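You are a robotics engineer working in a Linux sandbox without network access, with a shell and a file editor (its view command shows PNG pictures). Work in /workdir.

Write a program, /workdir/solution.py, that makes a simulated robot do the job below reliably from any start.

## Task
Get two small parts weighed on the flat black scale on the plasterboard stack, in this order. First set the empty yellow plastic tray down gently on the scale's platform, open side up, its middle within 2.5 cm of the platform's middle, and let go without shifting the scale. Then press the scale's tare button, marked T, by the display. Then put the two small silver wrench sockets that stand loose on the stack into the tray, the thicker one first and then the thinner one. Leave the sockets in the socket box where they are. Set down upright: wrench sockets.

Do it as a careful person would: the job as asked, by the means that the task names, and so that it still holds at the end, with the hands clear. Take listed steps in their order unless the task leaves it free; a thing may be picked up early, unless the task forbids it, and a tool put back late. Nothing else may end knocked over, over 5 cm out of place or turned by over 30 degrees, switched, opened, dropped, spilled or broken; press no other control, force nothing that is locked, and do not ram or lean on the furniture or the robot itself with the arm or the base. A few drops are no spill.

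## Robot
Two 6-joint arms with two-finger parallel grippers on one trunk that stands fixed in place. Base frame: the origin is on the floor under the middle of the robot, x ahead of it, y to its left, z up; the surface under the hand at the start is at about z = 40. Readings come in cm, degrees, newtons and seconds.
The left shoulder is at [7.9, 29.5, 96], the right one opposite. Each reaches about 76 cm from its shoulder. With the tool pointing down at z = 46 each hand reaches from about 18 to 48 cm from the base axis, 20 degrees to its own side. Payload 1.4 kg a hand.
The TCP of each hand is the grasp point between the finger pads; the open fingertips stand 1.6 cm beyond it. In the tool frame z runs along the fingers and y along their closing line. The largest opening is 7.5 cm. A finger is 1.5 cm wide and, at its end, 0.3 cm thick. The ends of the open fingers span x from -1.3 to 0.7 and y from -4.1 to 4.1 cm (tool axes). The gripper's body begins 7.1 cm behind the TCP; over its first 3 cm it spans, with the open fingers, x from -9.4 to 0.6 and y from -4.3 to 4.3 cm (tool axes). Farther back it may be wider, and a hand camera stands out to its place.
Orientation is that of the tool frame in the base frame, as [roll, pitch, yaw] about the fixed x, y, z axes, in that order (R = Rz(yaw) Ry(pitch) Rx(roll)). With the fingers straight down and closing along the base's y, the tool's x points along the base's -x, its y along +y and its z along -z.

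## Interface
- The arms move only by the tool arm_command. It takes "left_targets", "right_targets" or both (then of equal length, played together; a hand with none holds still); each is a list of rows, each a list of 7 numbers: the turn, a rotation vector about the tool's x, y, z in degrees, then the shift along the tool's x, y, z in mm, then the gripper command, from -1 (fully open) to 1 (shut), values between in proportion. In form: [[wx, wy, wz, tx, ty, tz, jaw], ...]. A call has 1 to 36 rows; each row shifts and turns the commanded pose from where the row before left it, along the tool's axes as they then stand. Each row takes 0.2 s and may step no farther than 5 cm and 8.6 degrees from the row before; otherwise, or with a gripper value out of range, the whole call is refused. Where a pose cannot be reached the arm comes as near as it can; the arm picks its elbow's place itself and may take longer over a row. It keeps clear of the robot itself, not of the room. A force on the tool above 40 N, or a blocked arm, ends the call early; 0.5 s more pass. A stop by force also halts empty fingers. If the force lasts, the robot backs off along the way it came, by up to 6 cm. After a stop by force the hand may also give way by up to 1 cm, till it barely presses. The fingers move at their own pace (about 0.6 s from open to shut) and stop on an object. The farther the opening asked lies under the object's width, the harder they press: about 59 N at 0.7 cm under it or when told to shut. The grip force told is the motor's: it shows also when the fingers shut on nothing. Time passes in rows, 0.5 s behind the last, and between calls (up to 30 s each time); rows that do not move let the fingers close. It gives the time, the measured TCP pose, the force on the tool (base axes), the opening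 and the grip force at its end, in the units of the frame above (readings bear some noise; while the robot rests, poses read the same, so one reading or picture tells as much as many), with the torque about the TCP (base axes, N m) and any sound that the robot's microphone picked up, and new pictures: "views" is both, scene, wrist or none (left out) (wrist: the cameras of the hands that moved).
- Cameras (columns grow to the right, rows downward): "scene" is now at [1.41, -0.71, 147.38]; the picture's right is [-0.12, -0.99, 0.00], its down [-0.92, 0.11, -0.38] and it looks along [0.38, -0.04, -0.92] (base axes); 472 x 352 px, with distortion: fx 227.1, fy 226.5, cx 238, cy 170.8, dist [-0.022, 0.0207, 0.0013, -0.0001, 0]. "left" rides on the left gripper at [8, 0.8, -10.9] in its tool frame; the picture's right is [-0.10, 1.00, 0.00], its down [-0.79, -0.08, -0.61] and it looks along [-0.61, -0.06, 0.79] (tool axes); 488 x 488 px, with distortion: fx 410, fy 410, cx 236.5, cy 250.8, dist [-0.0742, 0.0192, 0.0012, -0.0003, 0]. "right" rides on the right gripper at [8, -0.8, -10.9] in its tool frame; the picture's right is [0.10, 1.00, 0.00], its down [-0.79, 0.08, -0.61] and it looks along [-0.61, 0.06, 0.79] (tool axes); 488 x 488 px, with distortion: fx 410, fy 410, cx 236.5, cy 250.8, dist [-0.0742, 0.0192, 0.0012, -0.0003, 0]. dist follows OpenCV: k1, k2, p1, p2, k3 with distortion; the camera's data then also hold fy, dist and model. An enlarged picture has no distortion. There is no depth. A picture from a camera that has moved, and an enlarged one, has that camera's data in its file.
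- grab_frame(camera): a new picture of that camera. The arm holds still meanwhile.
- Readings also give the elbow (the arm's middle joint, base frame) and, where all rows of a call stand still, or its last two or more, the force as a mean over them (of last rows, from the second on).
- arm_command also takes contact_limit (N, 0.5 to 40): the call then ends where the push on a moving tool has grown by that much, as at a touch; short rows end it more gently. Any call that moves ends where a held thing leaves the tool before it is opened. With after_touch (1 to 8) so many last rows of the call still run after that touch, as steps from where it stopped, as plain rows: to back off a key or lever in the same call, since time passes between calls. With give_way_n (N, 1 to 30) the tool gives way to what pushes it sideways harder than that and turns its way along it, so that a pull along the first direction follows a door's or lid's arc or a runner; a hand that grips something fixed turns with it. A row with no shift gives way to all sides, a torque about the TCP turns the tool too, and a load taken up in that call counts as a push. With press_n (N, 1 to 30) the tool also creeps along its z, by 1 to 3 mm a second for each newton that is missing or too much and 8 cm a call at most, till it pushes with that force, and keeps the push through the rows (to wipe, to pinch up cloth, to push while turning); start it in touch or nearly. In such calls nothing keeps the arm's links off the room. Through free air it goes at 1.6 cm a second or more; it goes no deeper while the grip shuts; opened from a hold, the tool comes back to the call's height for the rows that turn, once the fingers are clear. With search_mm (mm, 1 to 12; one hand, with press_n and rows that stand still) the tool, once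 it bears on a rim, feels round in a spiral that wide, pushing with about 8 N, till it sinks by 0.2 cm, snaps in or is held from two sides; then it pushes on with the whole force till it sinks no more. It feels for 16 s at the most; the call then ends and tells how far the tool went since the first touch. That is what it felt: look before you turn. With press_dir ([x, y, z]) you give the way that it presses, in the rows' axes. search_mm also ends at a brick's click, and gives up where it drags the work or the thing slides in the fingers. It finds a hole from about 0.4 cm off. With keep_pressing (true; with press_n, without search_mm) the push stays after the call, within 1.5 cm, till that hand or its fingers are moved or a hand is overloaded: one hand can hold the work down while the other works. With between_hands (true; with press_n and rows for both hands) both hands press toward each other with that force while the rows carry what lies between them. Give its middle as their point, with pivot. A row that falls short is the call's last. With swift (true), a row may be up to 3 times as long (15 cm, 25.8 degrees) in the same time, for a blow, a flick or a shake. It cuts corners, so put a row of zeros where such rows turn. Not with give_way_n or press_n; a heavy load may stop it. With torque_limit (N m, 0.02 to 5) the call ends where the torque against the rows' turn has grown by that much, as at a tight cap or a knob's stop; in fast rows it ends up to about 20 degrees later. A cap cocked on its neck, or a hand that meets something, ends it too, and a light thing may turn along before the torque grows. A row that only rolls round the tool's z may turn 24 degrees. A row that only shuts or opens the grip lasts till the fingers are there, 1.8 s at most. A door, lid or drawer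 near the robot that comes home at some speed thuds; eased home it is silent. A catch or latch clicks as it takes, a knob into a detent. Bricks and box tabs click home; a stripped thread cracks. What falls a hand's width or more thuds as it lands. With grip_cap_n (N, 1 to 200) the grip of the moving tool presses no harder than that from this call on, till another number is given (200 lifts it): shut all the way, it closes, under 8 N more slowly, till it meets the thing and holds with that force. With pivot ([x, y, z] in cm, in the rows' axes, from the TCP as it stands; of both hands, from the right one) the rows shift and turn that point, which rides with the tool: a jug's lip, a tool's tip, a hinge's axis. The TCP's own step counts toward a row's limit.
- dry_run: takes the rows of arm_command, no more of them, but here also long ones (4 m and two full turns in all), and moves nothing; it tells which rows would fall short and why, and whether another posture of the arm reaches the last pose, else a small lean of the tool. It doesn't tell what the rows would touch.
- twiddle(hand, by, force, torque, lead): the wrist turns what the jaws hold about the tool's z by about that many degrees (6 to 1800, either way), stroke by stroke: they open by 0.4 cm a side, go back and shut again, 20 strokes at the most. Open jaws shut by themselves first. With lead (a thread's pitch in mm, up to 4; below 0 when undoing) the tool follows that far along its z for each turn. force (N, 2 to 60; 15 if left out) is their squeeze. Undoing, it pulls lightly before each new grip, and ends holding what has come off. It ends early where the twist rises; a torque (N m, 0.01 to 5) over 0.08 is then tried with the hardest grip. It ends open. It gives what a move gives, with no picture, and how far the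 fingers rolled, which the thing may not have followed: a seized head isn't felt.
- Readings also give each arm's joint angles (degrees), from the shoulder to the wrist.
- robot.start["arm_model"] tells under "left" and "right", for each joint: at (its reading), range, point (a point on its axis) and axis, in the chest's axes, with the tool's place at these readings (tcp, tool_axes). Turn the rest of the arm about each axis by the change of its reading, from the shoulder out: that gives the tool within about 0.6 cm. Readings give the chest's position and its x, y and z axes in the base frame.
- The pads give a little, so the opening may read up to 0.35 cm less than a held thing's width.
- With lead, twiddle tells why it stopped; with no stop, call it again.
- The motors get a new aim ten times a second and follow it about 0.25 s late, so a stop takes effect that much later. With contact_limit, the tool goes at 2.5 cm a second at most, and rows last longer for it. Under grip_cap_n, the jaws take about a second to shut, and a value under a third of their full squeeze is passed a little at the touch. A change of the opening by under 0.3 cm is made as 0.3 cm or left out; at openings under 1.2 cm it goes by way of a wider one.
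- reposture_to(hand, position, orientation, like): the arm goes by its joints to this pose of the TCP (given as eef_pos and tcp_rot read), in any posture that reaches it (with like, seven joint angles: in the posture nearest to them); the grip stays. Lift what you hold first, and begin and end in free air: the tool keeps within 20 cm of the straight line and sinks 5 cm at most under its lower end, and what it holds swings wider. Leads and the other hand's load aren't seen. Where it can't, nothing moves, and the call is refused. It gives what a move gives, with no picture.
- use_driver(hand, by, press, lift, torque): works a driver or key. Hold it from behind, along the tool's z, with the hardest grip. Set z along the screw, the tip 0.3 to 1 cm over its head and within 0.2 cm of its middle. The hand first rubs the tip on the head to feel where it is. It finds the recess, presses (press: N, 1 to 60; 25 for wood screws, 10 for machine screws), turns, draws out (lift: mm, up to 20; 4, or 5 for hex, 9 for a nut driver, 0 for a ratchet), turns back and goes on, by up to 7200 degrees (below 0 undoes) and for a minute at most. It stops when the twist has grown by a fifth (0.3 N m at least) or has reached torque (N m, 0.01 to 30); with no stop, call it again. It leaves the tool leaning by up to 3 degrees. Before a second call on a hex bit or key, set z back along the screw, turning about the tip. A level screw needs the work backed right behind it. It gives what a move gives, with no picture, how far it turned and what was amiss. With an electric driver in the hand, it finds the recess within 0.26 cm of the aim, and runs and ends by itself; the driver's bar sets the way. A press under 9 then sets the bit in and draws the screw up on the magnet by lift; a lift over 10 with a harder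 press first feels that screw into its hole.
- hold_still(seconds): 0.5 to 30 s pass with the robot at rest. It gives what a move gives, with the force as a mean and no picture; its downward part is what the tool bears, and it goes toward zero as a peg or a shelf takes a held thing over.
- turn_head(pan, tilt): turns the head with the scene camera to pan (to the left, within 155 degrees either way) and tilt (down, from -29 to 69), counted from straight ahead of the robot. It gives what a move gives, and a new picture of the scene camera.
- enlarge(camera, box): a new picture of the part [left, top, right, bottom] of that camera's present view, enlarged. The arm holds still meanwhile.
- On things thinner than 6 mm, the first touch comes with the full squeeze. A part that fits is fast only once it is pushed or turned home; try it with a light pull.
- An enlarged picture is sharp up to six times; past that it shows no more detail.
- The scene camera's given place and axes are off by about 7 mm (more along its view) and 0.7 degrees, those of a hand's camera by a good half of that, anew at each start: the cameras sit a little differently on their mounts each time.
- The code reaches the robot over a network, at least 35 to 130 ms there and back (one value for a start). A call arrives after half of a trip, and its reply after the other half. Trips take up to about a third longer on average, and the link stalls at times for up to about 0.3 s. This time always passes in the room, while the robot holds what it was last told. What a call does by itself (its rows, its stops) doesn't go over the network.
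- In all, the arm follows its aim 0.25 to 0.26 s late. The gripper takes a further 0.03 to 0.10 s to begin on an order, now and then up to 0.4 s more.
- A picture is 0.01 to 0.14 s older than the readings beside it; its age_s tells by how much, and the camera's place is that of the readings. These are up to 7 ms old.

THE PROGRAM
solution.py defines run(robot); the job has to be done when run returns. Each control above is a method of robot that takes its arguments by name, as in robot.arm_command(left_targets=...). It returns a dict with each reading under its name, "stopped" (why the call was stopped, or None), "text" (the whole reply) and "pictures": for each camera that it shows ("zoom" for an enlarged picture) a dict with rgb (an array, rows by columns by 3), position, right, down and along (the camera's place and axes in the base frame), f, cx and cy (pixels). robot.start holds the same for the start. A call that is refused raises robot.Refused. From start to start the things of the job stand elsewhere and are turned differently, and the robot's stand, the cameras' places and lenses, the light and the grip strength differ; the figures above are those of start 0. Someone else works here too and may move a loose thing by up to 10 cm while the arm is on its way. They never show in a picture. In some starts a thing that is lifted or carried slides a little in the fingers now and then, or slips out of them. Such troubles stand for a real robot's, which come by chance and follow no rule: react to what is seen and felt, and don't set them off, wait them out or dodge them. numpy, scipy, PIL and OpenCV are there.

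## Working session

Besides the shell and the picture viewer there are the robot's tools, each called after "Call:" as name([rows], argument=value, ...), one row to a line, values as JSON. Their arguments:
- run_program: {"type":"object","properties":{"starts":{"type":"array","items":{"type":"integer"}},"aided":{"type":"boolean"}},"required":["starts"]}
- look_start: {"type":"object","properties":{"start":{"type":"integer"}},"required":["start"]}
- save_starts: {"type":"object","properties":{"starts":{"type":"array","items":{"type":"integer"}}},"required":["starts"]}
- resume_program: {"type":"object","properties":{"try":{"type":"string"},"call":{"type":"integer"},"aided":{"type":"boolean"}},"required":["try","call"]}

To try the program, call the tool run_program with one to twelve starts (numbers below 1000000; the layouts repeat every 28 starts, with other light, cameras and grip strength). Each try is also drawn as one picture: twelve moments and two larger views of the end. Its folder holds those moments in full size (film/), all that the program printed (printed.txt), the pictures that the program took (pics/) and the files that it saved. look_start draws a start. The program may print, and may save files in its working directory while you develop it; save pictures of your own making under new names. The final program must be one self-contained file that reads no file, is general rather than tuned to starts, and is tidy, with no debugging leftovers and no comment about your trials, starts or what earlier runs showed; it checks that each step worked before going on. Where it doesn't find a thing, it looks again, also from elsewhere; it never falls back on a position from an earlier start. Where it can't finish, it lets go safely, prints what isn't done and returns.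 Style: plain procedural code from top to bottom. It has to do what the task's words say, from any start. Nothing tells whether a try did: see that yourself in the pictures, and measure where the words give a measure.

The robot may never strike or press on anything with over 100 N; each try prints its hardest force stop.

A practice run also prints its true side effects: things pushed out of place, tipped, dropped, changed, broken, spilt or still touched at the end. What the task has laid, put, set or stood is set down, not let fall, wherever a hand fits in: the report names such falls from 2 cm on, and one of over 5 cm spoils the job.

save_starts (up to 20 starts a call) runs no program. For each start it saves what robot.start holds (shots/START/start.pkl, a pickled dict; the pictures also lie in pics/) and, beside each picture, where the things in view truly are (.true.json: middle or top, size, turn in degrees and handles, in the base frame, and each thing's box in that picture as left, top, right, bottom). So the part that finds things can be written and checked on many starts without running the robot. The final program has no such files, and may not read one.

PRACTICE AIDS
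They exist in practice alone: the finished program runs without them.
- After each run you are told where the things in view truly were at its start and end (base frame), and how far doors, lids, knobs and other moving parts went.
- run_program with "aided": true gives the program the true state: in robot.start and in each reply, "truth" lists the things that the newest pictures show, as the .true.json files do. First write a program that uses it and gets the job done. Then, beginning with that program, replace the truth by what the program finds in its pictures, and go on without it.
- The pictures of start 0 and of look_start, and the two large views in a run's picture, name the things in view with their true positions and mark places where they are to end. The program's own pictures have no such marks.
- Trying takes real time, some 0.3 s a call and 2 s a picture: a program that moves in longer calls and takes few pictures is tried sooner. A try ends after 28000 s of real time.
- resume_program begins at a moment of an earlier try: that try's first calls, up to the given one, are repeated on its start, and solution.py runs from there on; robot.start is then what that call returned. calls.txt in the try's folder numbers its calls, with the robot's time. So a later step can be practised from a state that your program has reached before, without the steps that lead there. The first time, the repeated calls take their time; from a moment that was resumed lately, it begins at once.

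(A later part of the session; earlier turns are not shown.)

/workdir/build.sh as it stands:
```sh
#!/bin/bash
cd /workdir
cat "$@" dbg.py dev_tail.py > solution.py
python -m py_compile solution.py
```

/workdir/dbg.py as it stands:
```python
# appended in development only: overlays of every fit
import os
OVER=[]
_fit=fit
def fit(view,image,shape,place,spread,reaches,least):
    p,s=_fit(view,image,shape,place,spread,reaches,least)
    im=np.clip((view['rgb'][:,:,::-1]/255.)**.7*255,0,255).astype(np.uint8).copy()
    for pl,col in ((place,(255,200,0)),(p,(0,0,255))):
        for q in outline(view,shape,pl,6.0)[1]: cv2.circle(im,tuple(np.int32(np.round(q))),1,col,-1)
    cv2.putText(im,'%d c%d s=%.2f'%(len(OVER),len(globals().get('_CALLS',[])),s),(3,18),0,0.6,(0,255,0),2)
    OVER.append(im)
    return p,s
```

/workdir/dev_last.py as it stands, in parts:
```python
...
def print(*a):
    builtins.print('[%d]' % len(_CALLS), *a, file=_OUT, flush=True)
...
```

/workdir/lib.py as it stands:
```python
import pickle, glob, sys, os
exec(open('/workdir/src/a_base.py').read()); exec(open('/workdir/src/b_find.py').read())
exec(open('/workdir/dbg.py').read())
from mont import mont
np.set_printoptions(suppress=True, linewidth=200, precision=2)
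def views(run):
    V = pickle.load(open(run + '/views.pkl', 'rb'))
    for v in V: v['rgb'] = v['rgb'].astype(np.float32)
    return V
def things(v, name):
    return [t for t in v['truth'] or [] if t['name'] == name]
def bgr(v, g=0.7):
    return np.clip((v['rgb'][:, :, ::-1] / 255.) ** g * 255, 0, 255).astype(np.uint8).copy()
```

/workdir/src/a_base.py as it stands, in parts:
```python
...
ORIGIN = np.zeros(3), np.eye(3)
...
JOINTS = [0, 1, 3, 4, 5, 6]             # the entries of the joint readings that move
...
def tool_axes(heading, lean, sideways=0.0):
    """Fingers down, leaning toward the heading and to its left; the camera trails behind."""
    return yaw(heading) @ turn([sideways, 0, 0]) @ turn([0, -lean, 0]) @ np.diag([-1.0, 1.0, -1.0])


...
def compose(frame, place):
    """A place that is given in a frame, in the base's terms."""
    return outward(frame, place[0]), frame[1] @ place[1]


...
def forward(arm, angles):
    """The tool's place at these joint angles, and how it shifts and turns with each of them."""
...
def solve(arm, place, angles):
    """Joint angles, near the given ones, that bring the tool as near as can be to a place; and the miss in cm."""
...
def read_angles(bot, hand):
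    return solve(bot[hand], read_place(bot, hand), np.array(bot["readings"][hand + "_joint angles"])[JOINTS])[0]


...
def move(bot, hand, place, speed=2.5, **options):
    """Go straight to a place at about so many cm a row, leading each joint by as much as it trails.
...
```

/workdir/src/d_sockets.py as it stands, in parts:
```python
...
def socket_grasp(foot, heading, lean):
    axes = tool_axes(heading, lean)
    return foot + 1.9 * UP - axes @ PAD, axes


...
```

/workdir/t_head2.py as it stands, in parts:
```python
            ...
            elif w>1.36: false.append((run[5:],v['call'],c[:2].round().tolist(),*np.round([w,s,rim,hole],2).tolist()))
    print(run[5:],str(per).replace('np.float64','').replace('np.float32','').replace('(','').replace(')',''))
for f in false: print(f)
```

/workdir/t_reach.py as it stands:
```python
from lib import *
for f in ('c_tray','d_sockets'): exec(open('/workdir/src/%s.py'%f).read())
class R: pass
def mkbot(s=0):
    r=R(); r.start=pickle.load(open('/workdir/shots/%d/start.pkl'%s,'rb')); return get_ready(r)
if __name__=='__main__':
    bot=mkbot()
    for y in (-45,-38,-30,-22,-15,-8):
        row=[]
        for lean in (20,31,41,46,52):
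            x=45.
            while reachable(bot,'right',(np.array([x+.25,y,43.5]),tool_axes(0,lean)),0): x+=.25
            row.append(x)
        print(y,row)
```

View /workdir/v/a.png

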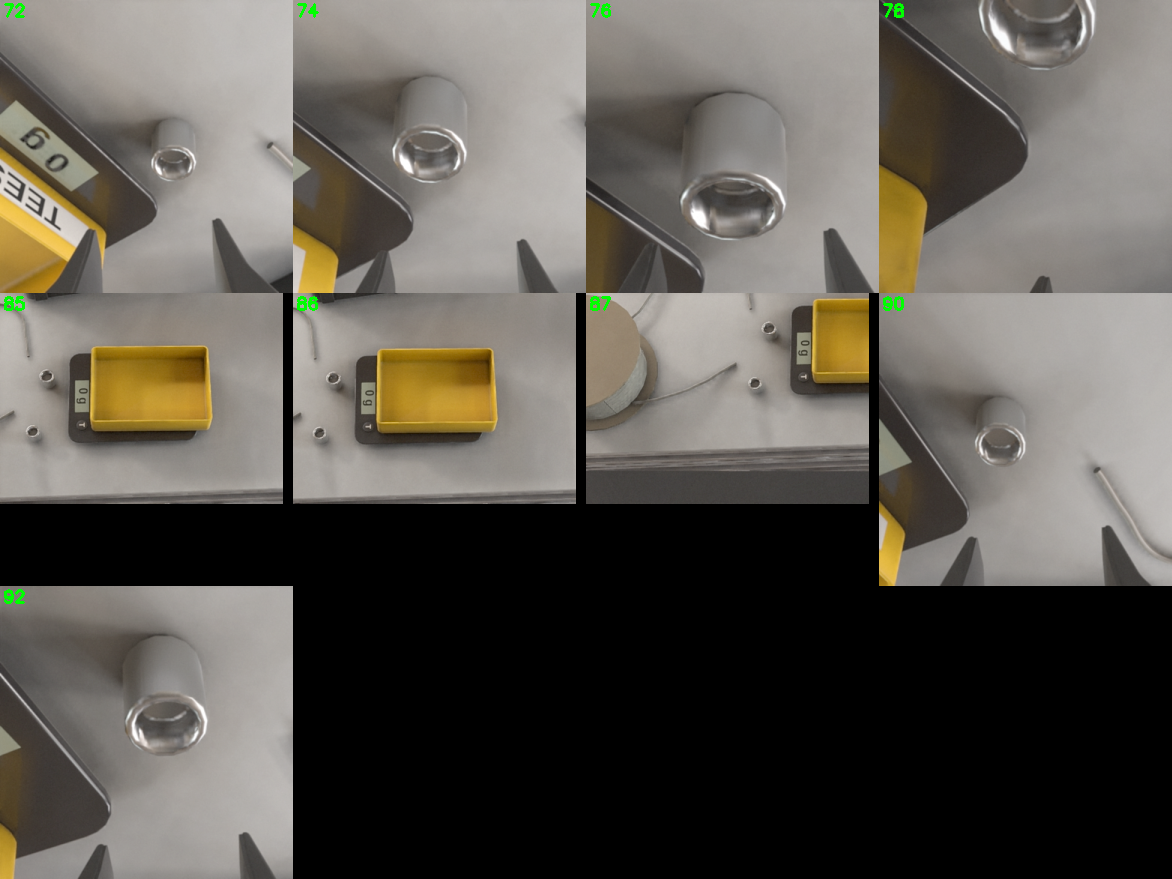

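```bash
cd /workdir && cat > t_miss.py <<'EOF'
import pickle,glob,re,sys,numpy as np
np.set_printoptions(suppress=True,linewidth=200,precision=1)
pts=[]
for d in sorted(glob.glob('runs/0*_start*')):
    try: M,S=pickle.load(open(d+'/moves.pkl','rb')); L=open(d+'/out.txt').read().split('\n')
    except Exception: continue
    if int(d[5:8])<int(sys.argv[1]): continue
    miss={}
    for i,l in enumerate(L):
        m=re.match(r'   \.(\d+) ',l)
        if m and 'miss' in L[i+1]: miss[int(m.group(1))]=np.array([float(x) for x in L[i+1].split('[')[1].strip('] ').split()])
    for m in M:
        h=m['hand']; a=m['read'].get(h+'_joint angles')
        if a is None or m['call'] not in miss: continue
        F=np.array(m['read'][h+'_force']); e=miss[m['call']]
        pts.append([h=='left',*a,np.linalg.norm(e),np.linalg.norm(F)])
        if np.linalg.norm(e)>1.8: print(d[5:],m['call'],h[0],a,'miss',e,'F',F,m['read'][h+'_elbow'],[l[-14:] for l in m['read']['text'].split('\n') if 'allow' in l and h in l])
pickle.dump(np.array(pts),open('pts.pkl','wb'))
P=np.array(pts)
for left in (0,1):
    Q=P[P[:,0]==left]
    for lo in range(-30,50,5):
        q=Q[(Q[:,1]>=lo)&(Q[:,1]<lo+5)]
        if len(q): print('left' if left else 'right',lo,len(q),np.sort(q[:,2])[-5:])
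EOF
python t_miss.py 10
```

```text
011_start10 50 l [17.4, 104.2, 0.0, 54.4, 7.3, 85.5, 23.7] miss [-1.3  0.3 -1.5] F [ 6.4 -1.  -8.1] [32.28, 21.71, 89.5] ['[150.0, -90.0]']
012_start1 73 l [17.4, 105.2, 0.0, 48.8, 6.0, 96.4, 17.5] miss [ 1.4 -0.6  1.2] F [-4.5  1.3 12.1] [32.21, 21.8, 89.11] ['140.0, -100.0]']
012_start1 116 l [11.7, 96.7, 0.0, 80.9, -13.8, 81.7, 15.5] miss [-1.3  0.2 -1.5] F [ 2.4  0.1 -4.9] [33.61, 24.3, 92.91] ['140.0, -100.0]']
012_start18 48 l [16.6, 105.5, 0.0, 52.1, 8.0, 83.2, 19.4] miss [-1.1  0.3 -1.4] F [ 4.5 -1.4 -6. ] [32.28, 22.13, 88.9] ['140.0, -100.0]']
012_start6 82 l [18.6, 95.9, 0.0, 81.4, -16.7, 83.2, 27.2] miss [-1.2  0.4 -1.3] F [ 2.2 -0.6 -3.7] [32.8, 21.0, 93.3] ['[150.0, -90.0]']
014_start0 57 l [18.8, 96.5, 0.0, 79.8, -14.5, 82.8, 25.4] miss [-1.2  0.5 -1.4] F [ 1.8 -0.4 -4.8] [32.71, 20.9, 93.0] ['[150.0, -90.0]']
014_start13 58 l [18.1, 96.6, 0.0, 79.9, -14.4, 82.8, 24.3] miss [-1.4  0.4 -1.5] F [ 0.4  0.3 -4.4] [32.78, 21.2, 93.0] ['[150.0, -90.0]']
015_start10 47 l [17.6, 104.3, 0.0, 54.8, 5.8, 86.2, 23.9] miss [-1.4  0.4 -1.6] F [ 4.4 -0.8 -6.4] [32.29, 21.72, 89.48] ['[150.0, -90.0]']
015_start12 7 l [-1.5, 43.8, 0.0, 142.1, -5.9, 90.0, -1.4] miss [ 3.3 -3.4  0. ] F [ 0.5 -0.6 -1.6] [26.29, 30.51, 115.0] ['120.0, -130.0]']
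015_start12 9 l [-1.5, 43.8, 0.0, 142.1, -5.8, 90.0, -1.4] miss [ -4.7 -14.4  -6. ] F [ 1.3 -0.9 -2.5] [26.29, 30.51, 115.0] ['120.0, -130.0]']
015_start14 7 l [-0.9, 43.9, 0.0, 142.3, -6.2, 90.3, -1.2] miss [ 3.2 -3.5  0. ] F [ 1.7  0.1 -3.2] [26.3, 30.31, 115.01] ['120.0, -130.0]']
015_start14 9 l [-2.4, 43.0, 0.0, 141.9, -4.9, 90.4, -2.6] miss [ -4.5 -13.9  -5.6] F [ 0.  -1.4 -2.3] [25.99, 30.81, 115.29] ['120.0, -130.0]']
015_start14 54 l [18.7, 96.9, 0.0, 78.8, -13.0, 84.3, 25.3] miss [-1.3  0.4 -1.4] F [ 2.2 -0.3 -5.1] [32.71, 21.0, 92.8] ['[150.0, -90.0]']
015_start5 47 l [25.7, 98.8, 0.0, 71.4, -7.2, 84.2, 21.0] miss [-1.3  0.6 -1.6] F [ 4.3 -2.2 -9.5] [31.3, 17.81, 92.01] ['140.0, -100.0]']
015_start7 7 l [-0.9, 43.8, 0.0, 142.2, -6.2, 90.2, -0.9] miss [ 3.4 -3.6  0. ] F [ 1.  -0.6 -2.3] [26.3, 30.29, 115.09] ['120.0, -130.0]']
015_start7 9 l [-1.4, 43.5, 0.0, 142.2, -5.9, 90.2, -1.5] miss [ -4.6 -14.3  -5.9] F [-0.1  0.8 -2.5] [26.19, 30.5, 115.21] ['120.0, -130.0]']
015_start7 25 r [-6.2, 105.4, 0.0, 49.2, 4.3, 83.5, -4.2] miss [3.2 0.4 2.9] F [-6.3 -0.3 18.1] [33.29, -33.02, 89.0] ['120.0, -110.0]']
015_start7 27 r [-5.9, 95.0, 0.0, 66.6, -0.7, 85.8, -3.5] miss [-2.5 -0.1 -2.8] F [ 3.6 -0.2 -4.8] [34.1, -32.91, 93.7] ['120.0, -110.0]']
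015_start7 66 l [18.9, 96.9, 0.0, 79.1, -14.4, 82.5, 21.6] miss [-1.2  0.3 -1.6] F [ 2.2 -0.5 -4.2] [32.7, 20.9, 92.79] ['140.0, -100.0]']
015_start9 51 l [18.5, 96.5, 0.0, 79.2, -14.7, 83.6, 20.9] miss [-1.1  0.4 -1.4] F [ 2.1 -0.7 -5.2] [32.8, 21.02, 93.0] ['140.0, -100.0]']
016_start15 19 r [-15.5, 106.6, 0.0, 49.8, -6.9, 79.7, -12.7] miss [ 3.6 -0.5  3.1] F [-9.  -0.1 19. ] [32.31, -37.32, 88.5] ['130.0, -100.0]']
016_start15 21 r [-15.2, 96.7, 0.0, 65.8, -8.0, 81.7, -12.6] miss [-3.2  0.6 -3.2] F [ 5.4 -2.  -7.9] [33.18, -37.4, 92.89] ['130.0, -100.0]']
016_start20 60 l [11.9, 95.7, 0.0, 81.9, -13.0, 81.8, 12.7] miss [-1.3  0.4 -1.4] F [ 1.9 -0.7 -6.2] [33.7, 24.19, 93.4] ['130.0, -110.0]']
016_start21 60 l [12.0, 94.8, 0.0, 87.1, -22.3, 81.4, 19.4] miss [-1.4  0.2 -1.3] F [ 2.9 -0.6 -6.9] [33.69, 24.09, 93.79] ['140.0, -100.0]']
016_start21 93 l [-38.7, 84.9, 0.0, 86.5, -29.2, 74.5, -16.7] miss [-0.5  0.4  4.2] F [0.  0.7 0.5] [28.09, 47.72, 98.3] ['100.0, -140.0]']
016_start21 137 l [23.6, 102.9, 0.0, 61.1, -1.0, 97.0, 22.2] miss [ 1.4 -0.7  1.2] F [ 4.  -1.2  8.2] [31.41, 18.9, 90.1] ['[140.0, -90.0]']
016_start21 141 l [23.5, 91.7, 0.0, 78.0, -4.8, 97.0, 22.1] miss [-2.2  1.  -1.8] F [ 0.1 -0.8 -3.6] [31.99, 18.7, 95.21] ['[140.0, -90.0]']
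016_start21 156 l [-39.5, 85.3, 0.0, 80.0, -16.9, 77.1, -18.7] miss [-0.4  1.   4.2] F [1.  1.6 0.4] [27.88, 48.0, 98.19] ['100.0, -140.0]']
016_start21 188 l [-37.2, 84.2, 0.0, 81.8, -16.2, 86.2, -5.6] miss [-1.3 -0.6  4.1] F [-1.8 -3.1  5.2] [28.5, 47.11, 98.6] ['110.0, -120.0]']
016_start21 221 l [-37.1, 83.9, 0.0, 87.3, -27.7, 85.4, -6.2] miss [-0.7 -0.6  4.3] F [ 1.1 -0.5 -0.1] [28.48, 47.0, 98.8] ['110.0, -120.0]']
016_start21 254 l [-37.4, 83.9, 0.0, 87.4, -27.7, 85.3, -6.1] miss [-0.9 -0.6  4.3] F [-0.7  0.4  0. ] [28.39, 47.19, 98.79] ['110.0, -120.0]']
016_start21 287 l [-37.1, 83.7, 0.0, 87.9, -27.8, 85.9, -5.8] miss [-1.  -0.7  4.3] F [ 0.8 -0.4  0.2] [28.5, 47.01, 98.91] ['110.0, -120.0]']
016_start21 320 l [-37.4, 83.6, 0.0, 88.4, -28.1, 85.4, -6.4] miss [-1.2 -0.7  4.3] F [ 0.8  0.9 -0.1] [28.4, 47.18, 98.92] ['110.0, -130.0]']
016_start21 353 l [-36.9, 84.2, 0.0, 82.1, -17.0, 86.5, -5.0] miss [-1.  -0.6  4.1] F [ 0.7 -1.3  4.4] [28.61, 47.0, 98.71] ['110.0, -120.0]']
016_start21 386 l [-37.2, 83.9, 0.0, 87.1, -27.4, 85.6, -6.4] miss [-1.  -0.5  4.3] F [1.3 1.4 0.3] [28.51, 47.11, 98.78] ['110.0, -130.0]']
016_start22 49 l [17.6, 98.0, 0.0, 75.5, -9.0, 84.3, 23.7] miss [-1.3  0.4 -1.4] F [ 2.6 -0.6 -4.3] [32.79, 21.5, 92.3] ['[150.0, -90.0]']
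016_start24 52 l [16.5, 101.4, 0.0, 65.7, -8.5, 84.0, 20.6] miss [-1.3  0.4 -1.4] F [ 5.5 -3.2 -8.4] [32.7, 22.09, 90.81] ['140.0, -100.0]']
016_start25 19 r [-11.8, 108.6, 0.0, 44.7, 0.0, 79.7, -9.0] miss [ 3.4 -0.1  2.7] F [-7.1  0.4 16.4] [32.39, -35.48, 87.6] ['130.0, -110.0]']
016_start25 21 r [-11.5, 97.8, 0.0, 62.8, -3.2, 81.7, -9.0] miss [-3.1  0.4 -3.1] F [-1.9  0.6  0.8] [33.58, -35.62, 92.41] ['130.0, -110.0]']
018_start15 51 l [26.8, 96.7, 0.0, 79.2, -18.3, 85.9, 31.7] miss [-1.2  0.6 -1.6] F [ 2.  -1.1 -3.8] [31.2, 17.3, 92.91] ['[150.0, -80.0]']
018_start21 49 l [12.2, 95.0, 0.0, 86.6, -19.8, 81.2, 19.0] miss [-1.7  0.3 -1.5] F [ 1.3  0.3 -4.2] [33.67, 24.0, 93.71] ['140.0, -100.0]']
018_start25 62 l [18.1, 96.4, 0.0, 81.1, -16.2, 81.7, 20.9] miss [-1.2  0.5 -1.4] F [ 3.  -1.5 -5.1] [32.79, 21.2, 93.11] ['140.0, -100.0]']
018_start41 60 l [18.5, 96.7, 0.0, 79.2, -13.6, 82.6, 24.0] miss [-1.2  0.3 -1.5] F [ 2.1 -0.4 -5.7] [32.8, 21.0, 92.89] ['[150.0, -90.0]']
018_start43 51 l [25.9, 96.9, 0.0, 78.5, -17.6, 84.5, 30.7] miss [-1.2  0.7 -1.6] F [ 1.6 -2.4 -5.1] [31.39, 17.71, 92.79] ['[150.0, -90.0]']
019_start46 49 l [16.6, 102.3, 0.0, 62.8, -4.1, 84.5, 20.1] miss [-1.2  0.4 -1.5] F [ 3.5 -1.8 -5. ] [32.61, 21.99, 90.42] ['140.0, -100.0]']
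019_start49 49 l [10.9, 94.7, 0.0, 86.5, -20.2, 80.2, 17.0] miss [-1.3  0.4 -1.3] F [ 1.7 -1.6 -4.3] [33.84, 24.59, 93.8] ['140.0, -100.0]']
019_start50 50 l [17.8, 98.2, 0.0, 74.4, -7.2, 84.1, 24.8] miss [-1.2  0.4 -1.4] F [ 2.5 -0.1 -5.6] [32.81, 21.41, 92.2] ['[150.0, -90.0]']
019_start52 74 l [16.8, 101.2, 0.0, 66.3, -8.6, 85.1, 22.1] miss [-1.6  0.5 -1.6] F [ 2.  -0.7 -5.2] [32.69, 22.01, 90.9] ['[140.0, -90.0]']
019_start53 53 l [18.0, 96.4, 0.0, 80.4, -15.2, 81.7, 22.5] miss [-1.3  0.5 -1.4] F [ 4.2 -1.3 -6.9] [32.91, 21.3, 93.1] ['[140.0, -90.0]']
019_start53 107 l [35.4, 115.7, 0.0, 19.7, 23.7, 90.5, 4.8] miss [ 1.7 -1.2  1.9] F [-5.   3.2  9.8] [27.04, 15.01, 84.6] ['120.0, -110.0]']
019_start53 111 l [35.5, 115.6, 0.0, 19.1, 24.0, 90.8, 5.1] miss [ 1.3 -0.9  1.9] F [0.5 0.8 5.1] [27.01, 15.0, 84.62] ['120.0, -110.0]']
019_start53 113 l [35.1, 100.1, 0.0, 50.8, 12.2, 90.2, 4.4] miss [-1.4  1.  -1.6] F [ 6.  -4.8 -8.8] [28.9, 13.91, 91.41] ['120.0, -110.0]']
019_start66 49 l [19.1, 99.6, 0.0, 74.6, -20.5, 90.9, 25.9] miss [-1.4  0.4 -1.6] F [ 3.5 -2.1 -7.4] [32.5, 20.81, 91.6] ['[150.0, -90.0]']
020_start46 49 l [16.9, 102.3, 0.0, 63.3, -4.9, 85.3, 20.7] miss [-1.4  0.4 -1.6] F [ 2.7 -1.4 -4.4] [32.6, 21.88, 90.4] ['140.0, -100.0]']
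020_start52 31 r [28.3, 109.4, 0.0, 44.4, -4.6, 106.8, 22.3] miss [2.  1.1 1.5] F [-3.1 -2.2  3.7] [29.7, -17.22, 87.2] ['[90.0, -140.0]']
020_start52 33 r [27.2, 116.8, 0.0, 30.4, 1.7, 103.6, 20.9] miss [-1.6 -1.   1.4] F [ 5.4  3.2 -4.7] [28.7, -18.28, 84.1] [' [90.0, -10.0]']
020_start52 76 l [16.9, 101.3, 0.0, 65.8, -9.0, 85.2, 21.3] miss [-1.1  0.3 -1.5] F [ 3.5 -2.3 -7.1] [32.7, 21.91, 90.82] ['140.0, -100.0]']
020_start54 49 l [18.3, 95.6, 0.0, 83.5, -19.0, 82.4, 25.7] miss [-1.5  0.5 -1.5] F [ 1.2 -0.6 -4.4] [32.8, 21.11, 93.4] ['[150.0, -90.0]']
020_start55 55 l [17.8, 98.0, 0.0, 75.9, -9.3, 82.5, 23.9] miss [-1.4  0.5 -1.4] F [ 2.  -0.8 -5.3] [32.8, 21.4, 92.29] ['[150.0, -90.0]']
023_start15 77 l [17.7, 111.5, 0.0, 32.0, 4.2, 81.6, -10.5] miss [ 4.7 -1.6  5.1] F [-20.3   7.8  26.7] [31.3, 21.89, 86.31] ['[110.0, -10.0]']
023_start15 82 l [17.7, 113.0, 0.0, 43.5, -8.0, 81.6, -10.4] miss [ -4.9   1.4 -10.8] F [ 2.2  0.  -3.4] [31.1, 22.0, 85.71] ['110.0, -130.0]']
023_start20 27 r [16.0, 96.5, 0.0, 85.0, -29.7, 95.6, 14.3] miss [1.6 0.3 0.7] F [ 1.7 -0.3 -1.8] [33.11, -22.2, 93.0] ['100.0, -140.0]']
023_start46 21 r [16.7, 94.7, 0.0, 98.2, -42.4, 95.3, 12.4] miss [1.7 0.3 0.8] F [ 0.2 -0.9  2. ] [33.1, -21.89, 93.88] ['110.0, -140.0]']
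023_start66 21 r [3.4, 95.1, 0.0, 88.2, -32.3, 88.0, 2.7] miss [2.  0.1 1.1] F [ 2.  -1.  -2.8] [34.22, -28.29, 93.7] ['120.0, -120.0]']
right -30 128 [40.7 41.1 43.3 43.3 80.8]
right -25 14 [84.3 85.3 89.5 90.  99.7]
right -20 63 [105.  106.6 107.4 109.5 111.4]
right -15 106 [111.9 112.  112.7 113.2 115.9]
right -10 67 [110.1 110.4 110.6 110.8 111. ]
right -5 71 [104.7 105.1 106.7 106.7 110.6]
right 0 88 [110.8 111.1 113.9 116.4 117. ]
right 5 22 [94.7 94.9 95.7 96.3 96.4]
right 10 19 [ 96.9  97.   97.4  99.  106.3]
right 15 82 [96.4 96.5 96.7 96.9 99.6]
right 20 21 [ 99.2 100.2 102.  104.  104.2]
right 25 149 [109.4 109.4 109.7 116.8 117.4]
right 30 154 [104.3 105.1 111.1 115.4 116.5]
right 35 36 [109.9 109.9 110.  110.4 110.6]
right 40 10 [ 99.7 100.2 101.6 102.7 104.7]
right 45 1 [75.1]
left -30 238 [40.6 40.7 40.8 41.4 41.4]
left -25 17 [35.7 37.6 38.2 40.4 41. ]
left -20 10 [ 94.   94.   94.1 100.  100.3]
left -15 4 [66.  67.4 73.1 73.8]
left -10 1 [102.2]
left -5 59 [101.6 101.8 104.4 107.2 108.3]
left 0 81 [105.3 106.5 106.9 107.  107.3]
left 5 74 [104.7 104.8 105.1 110.7 112.6]
left 10 182 [111.7 111.9 112.  112.2 112.2]
left 15 615 [111.4 111.5 111.5 111.6 113. ]
left 20 199 [108.1 110.2 110.9 111.  112. ]
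left 25 106 [104.  107.2 107.7 111.1 112.2]
left 30 217 [114.8 115.  115.8 116.2 117.6]
left 35 172 [117.5 117.6 117.7 118.4 118.7]
left 40 63 [107.  107.3 107.7 111.5 113.3]
left 45 1 [73.4]
```

```bash
cd /workdir && python - <<'EOF'
import pickle,numpy as np
M,S=pickle.load(open('runs/023_start15/moves.pkl','rb'))
rows=[m for m in M if m['call']==77][0]['rows']
open('solution.py','w').write('''import numpy as np, cv2
ROWS=%r
def show(r,tag):
    print(tag,r['time'],r['left_eef_pos'],r['left_joint angles'],r['left_force'],r['left_moment'],[l[:170] for l in r['text'].split('\\n') if not l.startswith(('left_','right_','time','chest','head','truth'))])
def run(robot):
    for i in range(0,15,2):
        show(robot.arm_command(left_targets=ROWS[i:i+2]),'rows %%d'%%i)
    show(robot.hold_still(seconds=1),'held')
    r=robot.enlarge(camera='scene',box=[60,60,300,300])
    cv2.imwrite('head.png',r['pictures']['zoom']['rgb'][:,:,::-1])
'''%(rows,))
EOF
```

```text
(no output)
```

Call:
resume_program(try="023_start15", call=76)

```text
start 15: the program ran to its end; ended at 121 s after 10 calls; force stops 1, the hardest at 40 N; side effects: none; picture: runs/024_start15/film.png
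truly, at the start (base frame, cm): tees tray middle [55.7, -30.9, 42.2], turned -178.0 degrees; mixing scale pan top [49.0, -1.8, 41.8], turned -178.0 degrees; mixing scale tare button middle [43.3, 8.4, 41.9], slid to -0.0 (shut 0.0, open 0.2); wrench socket middle [53.4, 14.2, 41.3], turned -164.0 degrees; tees tray top [55.7, -30.9, 40.3], turned -178.0 degrees; wrench socket middle [41.9, 16.6, 41.3], turned 154.0 degrees; mixing scale middle [49.0, 0.0, 40.9], turned -178.0 degrees; grey wire offcut middle [52.9, 32.7, 40.7]; twin and earth drum middle [44.2, 44.0, 45.5], turned -150.0 degrees
truly, at the end (base frame, cm): tees tray middle [49.2, -3.2, 44.0], turned -179.0 degrees; mixing scale pan top [49.0, -1.8, 41.8], turned -178.0 degrees; mixing scale tare button middle [43.3, 8.4, 41.9], slid to -0.0 (shut 0.0, open 0.2); wrench socket middle [53.4, 14.2, 41.3], turned -164.0 degrees; tees tray top [49.2, -3.2, 42.1], turned -179.0 degrees; wrench socket middle [41.9, 16.6, 41.3], turned 154.0 degrees; mixing scale middle [49.0, 0.0, 40.9], turned -178.0 degrees; grey wire offcut middle [52.9, 32.7, 40.7]; black tool case middle [87.4, 0.9, 44.5], turned 100.0 degrees; black tool case lid middle [87.9, 1.0, 52.6], turned to -0.0 degrees (shut 0.0, open 105.0); twin and earth drum middle [44.2, 44.0, 45.5], turned -150.0 degrees; black tool case handle middle [90.8, 1.5, 54.4], turned to -0.0 degrees (shut 0.0, open 90.0); battery pack middle [53.4, -62.9, 43.8], turned -176.0 degrees; coiled wire offcut middle [70.4, 52.3, 40.2]
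truly, parts that move: mixing scale tare button slides from 0 (shut) to 2 (open) mm: -0 at the start, -0 to 2 on the way, -0 at the end; black tool case lid turns from 0 (shut) to 105 (open) degrees: -0 at the start, -0 to -0 on the way, -0 at the end; black tool case handle turns from 0 (shut) to 90 (open) degrees: -0 at the start, -0 to -0 on the way, -0 at the end
rows 0 112.8 [53.21, 13.43, 45.16] [17.4, 107.9, 0.0, 45.8, 0.2, 81.4, -10.9] [-4.8, 1.4, 5.7] [-0.06, -0.04, -0.04] ["left joints allow a turn about the tool's z of: [110.0, -130.0]"]
rows 2 113.8 [53.17, 13.42, 44.87] [17.4, 108.7, 0.0, 44.8, 0.5, 81.4, -10.9] [-3.0, 0.8, 3.8] [-0.04, -0.01, -0.02] ["left joints allow a turn about the tool's z of: [110.0, -130.0]"]
rows 4 114.7 [53.08, 13.4, 44.22] [17.5, 110.6, 0.0, 42.1, 1.2, 81.4, -10.8] [-5.7, 2.0, 6.0] [-0.05, -0.06, -0.04] ["left joints allow a turn about the tool's z of: [110.0, -130.0]"]
rows 6 115.7 [53.14, 13.38, 43.63] [17.5, 112.9, 0.0, 38.6, 2.4, 81.4, -10.8] [-6.5, 2.7, 7.4] [-0.07, -0.05, 0.0] ["left joints allow a turn about the tool's z of: [110.0, -130.0]"]
rows 8 116.7 [55.4, 12.6, 45.32] [17.6, 112.5, 0.0, 35.0, 3.7, 81.4, -10.7] [-15.1, 5.5, 18.1] [-0.04, -0.06, -0.02] ["left joints allow a turn about the tool's z of: [110.0, -130.0]"]
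rows 10 117.7 [57.85, 11.77, 47.56] [17.7, 111.5, 0.0, 31.9, 4.7, 81.8, -10.5] [-14.1, 4.8, 22.2] [0.02, 0.03, -0.04] ["left joints allow a turn about the tool's z of: [110.0, 0.0]"]
rows 12 118.7 [59.18, 11.47, 49.34] [17.6, 109.8, 0.0, 31.2, 6.2, 81.8, -10.6] [-1.8, 1.4, 3.1] [0.0, -0.05, -0.02] ["left joints allow a turn about the tool's z of: [110.0, -130.0]", 'stops so far: 1, the hardest at 40 N', 'stopped in row 2 (left hand): the force on the tool passed its limit at 40 N (the readings are from after the stop); the commanded pose is now the measured one']
rows 14 119.5 [59.0, 11.56, 49.12] [17.6, 110.0, 0.0, 31.2, 6.3, 81.7, -10.6] [-7.0, 2.5, 6.8] [0.01, 0.01, -0.03] ["left joints allow a turn about the tool's z of: [110.0, -130.0]", 'stops so far: 1, the hardest at 40 N']
held 121.1 [59.01, 11.55, 49.13] [17.6, 110.0, 0.0, 31.2, 6.3, 81.7, -10.6] [-6.9, 3.0, 6.8] [0.04, 0.03, -0.01] ['stops so far: 1, the hardest at 40 N']
```

View /workdir/runs/024_start15/head.png

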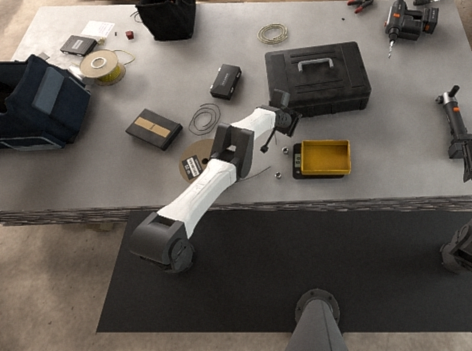

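View /workdir/runs/024_start15/film.png

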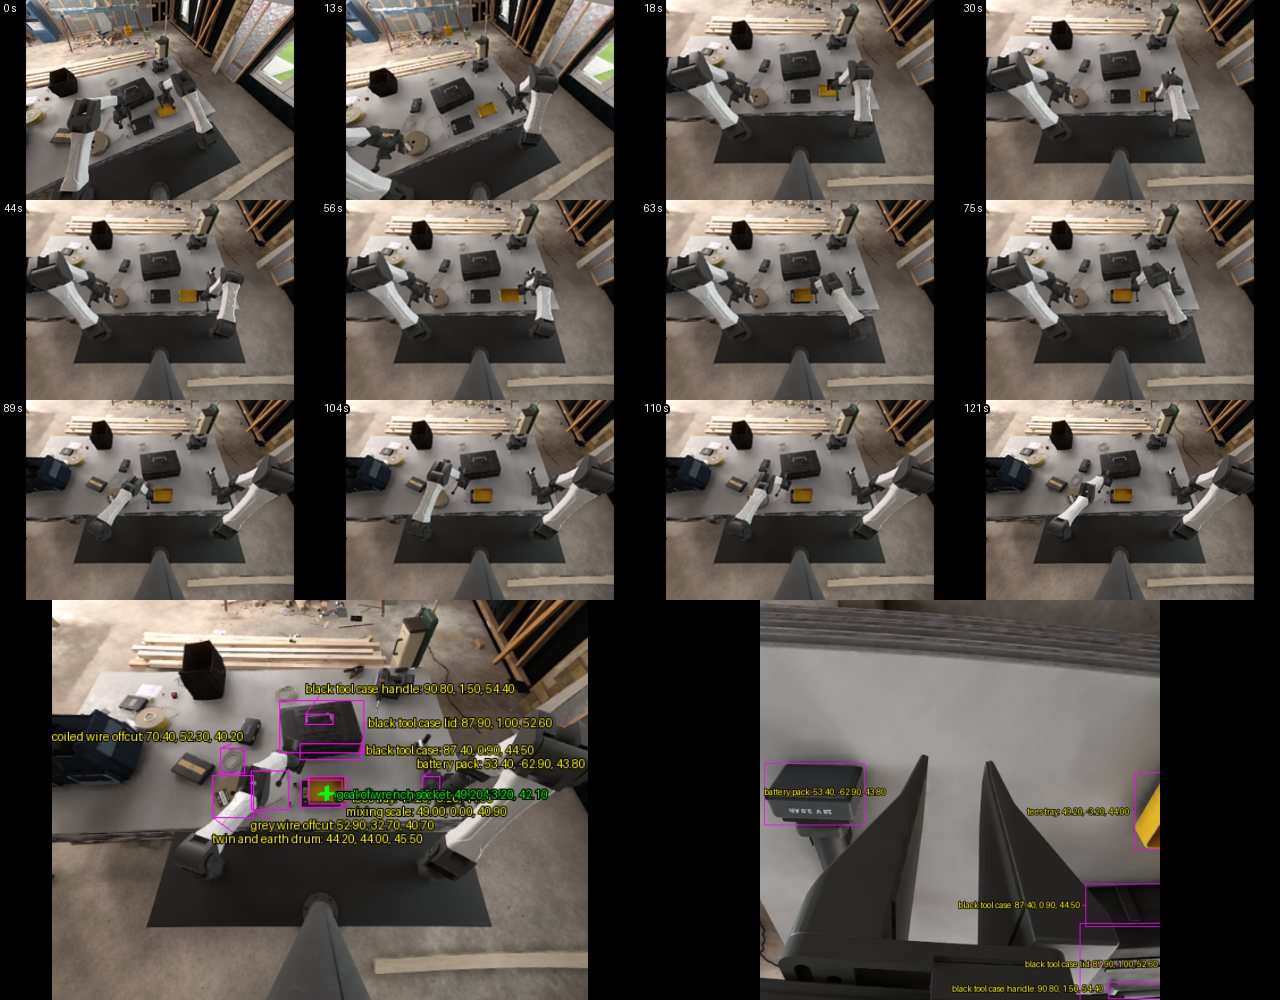

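```bash
cd /workdir && python - <<'EOF'
import pickle,numpy as np
M,S=pickle.load(open('runs/023_start15/moves.pkl','rb'))
last=[m for m in M if m['call']==75][0]['read']
print(S['arm_model']['left'])
body='''
MODEL=%r
LAST=%r
def run(robot):
    bot={"robot":robot,"readings":LAST}
    model=MODEL; hand='left'
    arm = bot[hand] = {key: np.array(model[key], float)[JOINTS] for key in ("axis", "point", "at", "range")}
    arm["chest"]=np.array([0,0,96.]); arm["shoulder"] = arm["chest"] + arm["point"][0]
    arm["tool"] = np.array(model["tcp"], float), Rotation.from_matrix(np.transpose(model["tool_axes"])).as_matrix()
    arm["low"], arm["high"] = arm["range"].T + np.outer([1, -1], [3, 0.2, 10, 3, 3, 3])
    arm["opening"], arm["error"] = 3.8, ORIGIN
    arm["command"]=read_angles(bot,hand)
    def to(a):
        move(bot,hand,forward(arm,np.array(a,float))[0],2.0)
        r=bot['readings']
        print(a[:4],[r['left_joint angles'][i] for i in (0,1,3,4)],r['left_eef_pos'],r['left_force'],r['stopped'] or '')
    to([17.5,100,50,-10,85,0])
    for y in (17.5,36,5):
        to([y,102,42,-45,85,0])
        for s in (110,113,116): to([y,s,42,-45,85,0])
        to([y,102,42,-45,85,0])
'''%(S['arm_model']['left'],{k:v for k,v in last.items() if k!='text'})
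open('solution.py','w').write(open('src/a_base.py').read()+body)
exec(open('lib.py').read()); exec(open('src/c_tray.py').read())
from t_reach import mkbot
b=mkbot(15)
for a in ([17.5,116,42,-45,85,0],[36,116,42,-45,85,0],[5,116,42,-45,85,0],[17.5,117,31,5,81,-10]):
    p=forward(b['left'],np.array(a,float))[0]; print(a,p[0],compose(p,b['left']['mount'])[0])
EOF
```

```text
{'at': [25.94, 56.52, 0.0, 84.49, 38.15, 90.34, 25.81], 'range': [[-148.0, 173.0], [-88.0, 118.0], [0.0, 0.0], [2.0, 175.0], [-88.0, 88.0], [2.0, 178.0], [-118.0, 118.0]], 'point': [[6.0, 30.0, -4.09], [7.8, 29.12, 0.0], [7.8, 29.12, 0.0], [27.6, 19.49, 14.56], [45.66, 10.71, -0.7], [49.31, 8.94, -8.04], [45.81, 10.66, -11.63]], 'axis': [[0.0, 0.0, -1.0], [0.4374, 0.8993, 0.0], [0.0, 0.0, 0.0], [0.4374, 0.8993, 0.0], [0.4374, 0.8993, 0.0], [0.8992, -0.4374, 0.0146], [-0.0158, 0.0011, 0.9999]], 'slides': [False, False, False, False, False, False, False], 'tcp': [41.62, 10.66, -24.8], 'tool_axes': [[-0.9999, 0.0021, -0.0158], [0.0022, 1.0, -0.0011], [0.0158, -0.0011, -0.9999]]}
[17.5, 116, 42, -45, 85, 0] [63.57 10.33 50.55] [51.55 15.95 47.45]
[36, 116, 42, -45, 85, 0] [54.36 -6.93 50.55] [44.74  2.22 47.45]
[5, 116, 42, -45, 85, 0] [66.46 23.25 50.55] [53.51 26.14 47.45]
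[17.5, 117, 31, 5, 81, -10] [53.71 13.02 43.12] [43.75 20.21 48.99]
```

```bash
cd /workdir && sed -i 's/,42,-45,85,0\]/,30,-22,85,0]/g; s/to(\[y,102,30/to([y,104,30/g' solution.py && python - <<'EOF'
exec(open('lib.py').read())
from t_reach import mkbot
b=mkbot(15)
for a in ([17.5,116,30,-22,85,0],[36,116,30,-22,85,0],[5,116,30,-22,85,0],[5,104,30,-22,85,0],[17.5,104,30,-22,85,0]):
    p=forward(b['left'],np.array(a,float))[0]; print(a,p[0],compose(p,b['left']['mount'])[0])
EOF
tail -7 solution.py
```

```text
[17.5, 116, 30, -22, 85, 0] [64.52 10.03 50.43] [52.17 15.76 49.89]
[36, 116, 30, -22, 85, 0] [55.16 -7.51 50.43] [45.27  1.84 49.89]
[5, 116, 30, -22, 85, 0] [67.46 23.17 50.43] [54.16 26.09 49.89]
[5, 104, 30, -22, 85, 0] [75.59 22.45 63.86] [62.7  25.34 60.53]
[17.5, 104, 30, -22, 85, 0] [72.31  7.57 63.86] [60.35 13.18 60.53]
        r=bot['readings']
        print(a[:4],[r['left_joint angles'][i] for i in (0,1,3,4)],r['left_eef_pos'],r['left_force'],r['stopped'] or '')
    to([17.5,100,50,-10,85,0])
    for y in (17.5,36,5):
        to([y,104,30,-22,85,0])
        for s in (110,113,116): to([y,s,30,-22,85,0])
        to([y,104,30,-22,85,0])
```

Call:
resume_program(try="023_start15", call=76)

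```text
start 15: the program ran to its end; ended at 142 s after 16 calls; force stops 1, the hardest at 40 N; side effects: none; picture: runs/025_start15/film.png
truly, at the start (base frame, cm): tees tray middle [55.7, -30.9, 42.2], turned -178.0 degrees; mixing scale pan top [49.0, -1.8, 41.8], turned -178.0 degrees; mixing scale tare button middle [43.3, 8.4, 41.9], slid to -0.0 (shut 0.0, open 0.2); wrench socket middle [53.4, 14.2, 41.3], turned -164.0 degrees; tees tray top [55.7, -30.9, 40.3], turned -178.0 degrees; wrench socket middle [41.9, 16.6, 41.3], turned 154.0 degrees; mixing scale middle [49.0, 0.0, 40.9], turned -178.0 degrees; grey wire offcut middle [52.9, 32.7, 40.7]; twin and earth drum middle [44.2, 44.0, 45.5], turned -150.0 degrees
truly, at the end (base frame, cm): tees tray middle [49.2, -3.2, 44.0], turned -179.0 degrees; mixing scale pan top [49.0, -1.8, 41.8], turned -178.0 degrees; wrench socket middle [53.4, 14.2, 41.3], turned -164.0 degrees; tees tray top [49.2, -3.2, 42.1], turned -179.0 degrees; black tool case lid middle [87.9, 1.0, 52.6], turned to -0.0 degrees (shut 0.0, open 105.0); black tool case handle middle [90.8, 1.5, 54.4], turned to -0.0 degrees (shut 0.0, open 90.0); grey wire offcut middle [52.9, 32.7, 40.7]; black tool case middle [87.4, 0.9, 44.5], turned 100.0 degrees; socket set box lid middle [90.6, 45.1, 43.6], turned to -0.0 degrees (shut 0.0, open 110.0); socket set box middle [90.6, 44.9, 41.3], turned 168.0 degrees; coiled wire offcut middle [70.4, 52.3, 40.2]; mixing scale middle [49.0, 0.0, 40.9], turned -178.0 degrees; twin and earth drum middle [44.2, 44.0, 45.5], turned -150.0 degrees; battery pack middle [53.4, -62.9, 43.8], turned -176.0 degrees
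truly, parts that move: mixing scale tare button slides from 0 (shut) to 2 (open) mm: -0 at the start, -0 to -0 on the way, -0 at the end; black tool case lid turns from 0 (shut) to 105 (open) degrees: -0 at the start, -0 to -0 on the way, -0 at the end; black tool case handle turns from 0 (shut) to 90 (open) degrees: -0 at the start, -0 to -0 on the way, -0 at the end; socket set box lid turns from 0 (shut) to 110 (open) degrees: -0 at the start, -0 to -0 on the way, -0 at the end
[17.5, 100, 50, -10] [17.8, 100.7, 50.0, -9.8] [59.71, 11.31, 51.28] [4.9, -1.3, -5.3] 
[17.5, 104, 30, -22] [17.5, 103.7, 30.1, -22.2] [72.5, 7.65, 64.15] [-11.9, 3.2, 7.6] 
[17.5, 110, 30, -22] [17.7, 109.8, 30.5, -22.1] [68.56, 8.48, 56.82] [-4.6, 1.5, 3.6] 
[17.5, 113, 30, -22] [17.5, 109.6, 30.1, -21.9] [68.94, 8.63, 57.26] [-17.6, 5.7, 19.0] 
[17.5, 116, 30, -22] [17.6, 111.9, 32.2, -22.8] [66.53, 9.31, 53.68] [-15.4, 4.0, 23.5] 
[17.5, 104, 30, -22] [17.5, 108.3, 32.7, -23.2] [68.82, 8.73, 57.39] [0.4, -0.6, -2.1] 
[36, 104, 30, -22] [36.2, 104.6, 29.2, -21.7] [61.62, -12.43, 63.67] [-8.1, 6.4, 6.7] 
[36, 110, 30, -22] [36.0, 109.2, 28.2, -20.9] [59.68, -10.79, 58.68] [-13.0, 8.5, 13.0] 
[36, 113, 30, -22] [36.1, 110.8, 29.5, -21.6] [58.4, -9.97, 56.3] [-13.9, 9.2, 19.8] 
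[36, 116, 30, -22] [35.9, 112.3, 31.1, -22.8] [57.2, -8.85, 53.96] [-5.5, 2.9, 13.6] 
[36, 104, 30, -22] [36.2, 107.7, 31.1, -22.2] [59.45, -10.89, 58.86] [-7.7, 5.7, 4.9] 
[5, 104, 30, -22] [4.9, 104.2, 32.4, -22.5] [74.48, 22.72, 62.01] [-6.1, 1.2, 3.8] 
[5, 110, 30, -22] [5.0, 106.9, 27.1, -22.5] [75.32, 22.54, 62.68] [-18.4, 1.2, 15.9] 
[5, 113, 30, -22] [5.0, 107.6, 27.6, -20.6] [74.25, 22.55, 60.84] [8.0, -0.4, -5.5] stopped in row 2 (left hand): the force on the tool passed its limit at 40 N (the readings are from after the stop); the commanded pose is now the measured one
[5, 116, 30, -22] [4.9, 110.8, 31.8, -23.1] [70.59, 22.93, 55.12] [-21.0, 1.9, 22.9] 
[5, 104, 30, -22] [4.9, 107.2, 31.0, -22.1] [73.21, 22.73, 59.37] [-6.9, 0.7, 3.9]
```

```bash
cd /workdir && ./build.sh src/a_base.py src/b_find.py src/c_tray.py src/d_sockets.py; cat > t_slack.py <<'EOF'
from t_reach import *
import time
bot=mkbot()
def slack(bot,hand,place):
    position,rotation=place; away=position-bot[hand]['shoulder']; away/=np.linalg.norm(away)
    a=bot[hand]['at']; best=-9
    for s in np.arange(-1.0,4.01,0.1):
        a,m=solve(bot[hand],(position+s*away,rotation),a)
        if m>0.05: break
        best=s
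    return best
if __name__=='__main__':
    for name,foot in (('sock 15',[53.4,14.2,40]),('sock 54',[54.2,21.4,40]),('spot1',[50,7.2,42.2]),('spot2',[50,3,42.2]),('spot2b',[52.5,5,42.2]),('spot y-5',[44.5,-2.2,42.2])):
        print(name)
        for hd in (15,0,-15,-30,-45):
            print('  ',hd,[round(slack(bot,'left',socket_grasp(np.array(foot),hd,l)),1) for l in (18,24,30,36,42,48)])
    print('spot right', [[round(slack(bot,'right',socket_grasp(np.array([50,-4.2,42.2]),hd,l)),1) for l in (24,30,36,42)] for hd in (0,15,30)])
    for g in ([53.2,1.75],[48.2,6.75],[48.2,1.75]):
        print('tray goal',g)
        for hand,sg in (('right',-1),('left',1)):
          for back in (0,2,4):
            print('  ',hand,back,[round(slack(bot,hand,(np.array([g[0]-back,g[1]+sg*9.85,45.3]),tool_axes(0,l))),1) for l in (20,26,31,36,41)])
EOF
python t_slack.py | sed 's/np.float64//g; s/[()]//g'; python - <<'EOF'
import glob,json
out=set()
for f in glob.glob('/workdir/shots/*/**/*.true.json',recursive=True):
    T=json.load(open(f)); T=T if isinstance(T,list) else T.get('things',T)
    for t in T:
        if t['name']=='wrench socket' and 'centre' in t and t['centre'][0]>49: out.add((t['centre'][0],t['centre'][1],t['size'][0]))
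print(sorted(out))
EOF
```

```text
sock 15
   15 [-9, -1.0, -0.0, 0.6, 0.8, 0.5]
   0 [-9, -0.5, 0.5, 1.2, 1.3, 0.9]
   -15 [-9, -0.4, 0.8, 1.4, 1.5, 1.1]
   -30 [-9, -0.4, 0.7, 1.3, 1.5, 1.0]
   -45 [-9, -0.7, 0.3, 0.9, 1.1, 0.7]
sock 54
   15 [-9, -0.0, 1.0, 1.6, 1.7, 1.2]
   0 [-9, 0.3, 1.3, 1.9, 2.0, 1.4]
   -15 [-9, 0.3, 1.4, 2.0, 2.0, 1.5]
   -30 [-9, 0.1, 1.2, 1.7, 1.8, 1.3]
   -45 [-9, -0.3, 0.6, 1.1, 1.3, 0.9]
spot1
   15 [-9, 0.3, 1.3, 1.9, 2.2, 2.1]
   0 [-0.6, 1.0, 2.1, 2.9, 3.2, 3.0]
   -15 [-0.4, 1.4, 2.6, 3.3, 3.6, 3.3]
   -30 [-0.3, 1.4, 2.7, 3.5, 3.7, 3.4]
   -45 [-0.5, 1.3, 2.5, 3.2, 3.5, 3.2]
spot2
   15 [-9, -9, -0.6, 0.1, 0.5, 0.5]
   0 [-9, -0.9, 0.4, 1.3, 1.7, 1.7]
   -15 [-9, -0.4, 1.0, 1.9, 2.3, 2.2]
   -30 [-9, -0.2, 1.2, 2.1, 2.6, 2.4]
   -45 [-9, -0.3, 1.1, 2.0, 2.4, 2.3]
spot2b
   15 [-9, -9, -9, -0.5, -0.0, 0.1]
   0 [-9, -9, -0.3, 0.6, 1.1, 1.1]
   -15 [-9, -9, 0.2, 1.2, 1.7, 1.7]
   -30 [-9, -9, 0.4, 1.4, 1.9, 1.8]
   -45 [-9, -9, 0.1, 1.1, 1.6, 1.6]
spot y-5
   15 [-9, -9, -0.2, 0.3, 0.5, 0.4]
   0 [-9, -0.1, 1.0, 1.7, 2.0, 1.9]
   -15 [-9, 0.6, 1.8, 2.6, 2.9, 2.7]
   -30 [-0.9, 0.9, 2.2, 3.0, 3.3, 3.1]
   -45 [-0.9, 1.0, 2.2, 3.1, 3.4, 3.1]
spot right [[-0.3, 1.0, 1.8, 2.1], [0.2, 1.5, 2.4, 2.7], [0.3, 1.7, 2.5, 2.9]]
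tray goal [53.2, 1.75]
   right 0 [-9, -0.4, 0.8, 1.6, 2.1]
   right 2 [-0.5, 1.1, 2.1, 2.8, 3.2]
   right 4 [1.0, 2.5, 3.4, 4.0, 4.0]
   left 0 [-0.8, 0.9, 2.0, 2.7, 3.1]
   left 2 [0.8, 2.4, 3.3, 3.9, 4.0]
   left 4 [2.3, 3.7, 4.0, 4.0, 4.0]
tray goal [48.2, 6.75]
   right 0 [-0.5, 1.0, 2.0, 2.6, 3.0]
   right 2 [0.9, 2.3, 3.1, 3.7, 4.0]
   right 4 [2.3, 3.4, 4.0, 4.0, 4.0]
   left 0 [4.0, 4.0, 4.0, 4.0, 4.0]
   left 2 [4.0, 4.0, 4.0, 4.0, 4.0]
   left 4 [4.0, 4.0, 4.0, 4.0, 4.0]
tray goal [48.2, 1.75]
   right 0 [1.8, 3.1, 4.0, 4.0, 4.0]
   right 2 [3.1, 4.0, 4.0, 4.0, 4.0]
   right 4 [4.0, 4.0, 4.0, 4.0, 4.0]
   left 0 [3.0, 4.0, 4.0, 4.0, 4.0]
   left 2 [4.0, 4.0, 4.0, 4.0, 4.0]
   left 4 [4.0, 4.0, 4.0, 4.0, 4.0]
[(52.0, 19.0, 2.6), (52.4, 19.1, 2.6), (53.0, 21.5, 2.6), (53.4, 14.2, 2.6), (54.2, 21.4, 2.6)]
```

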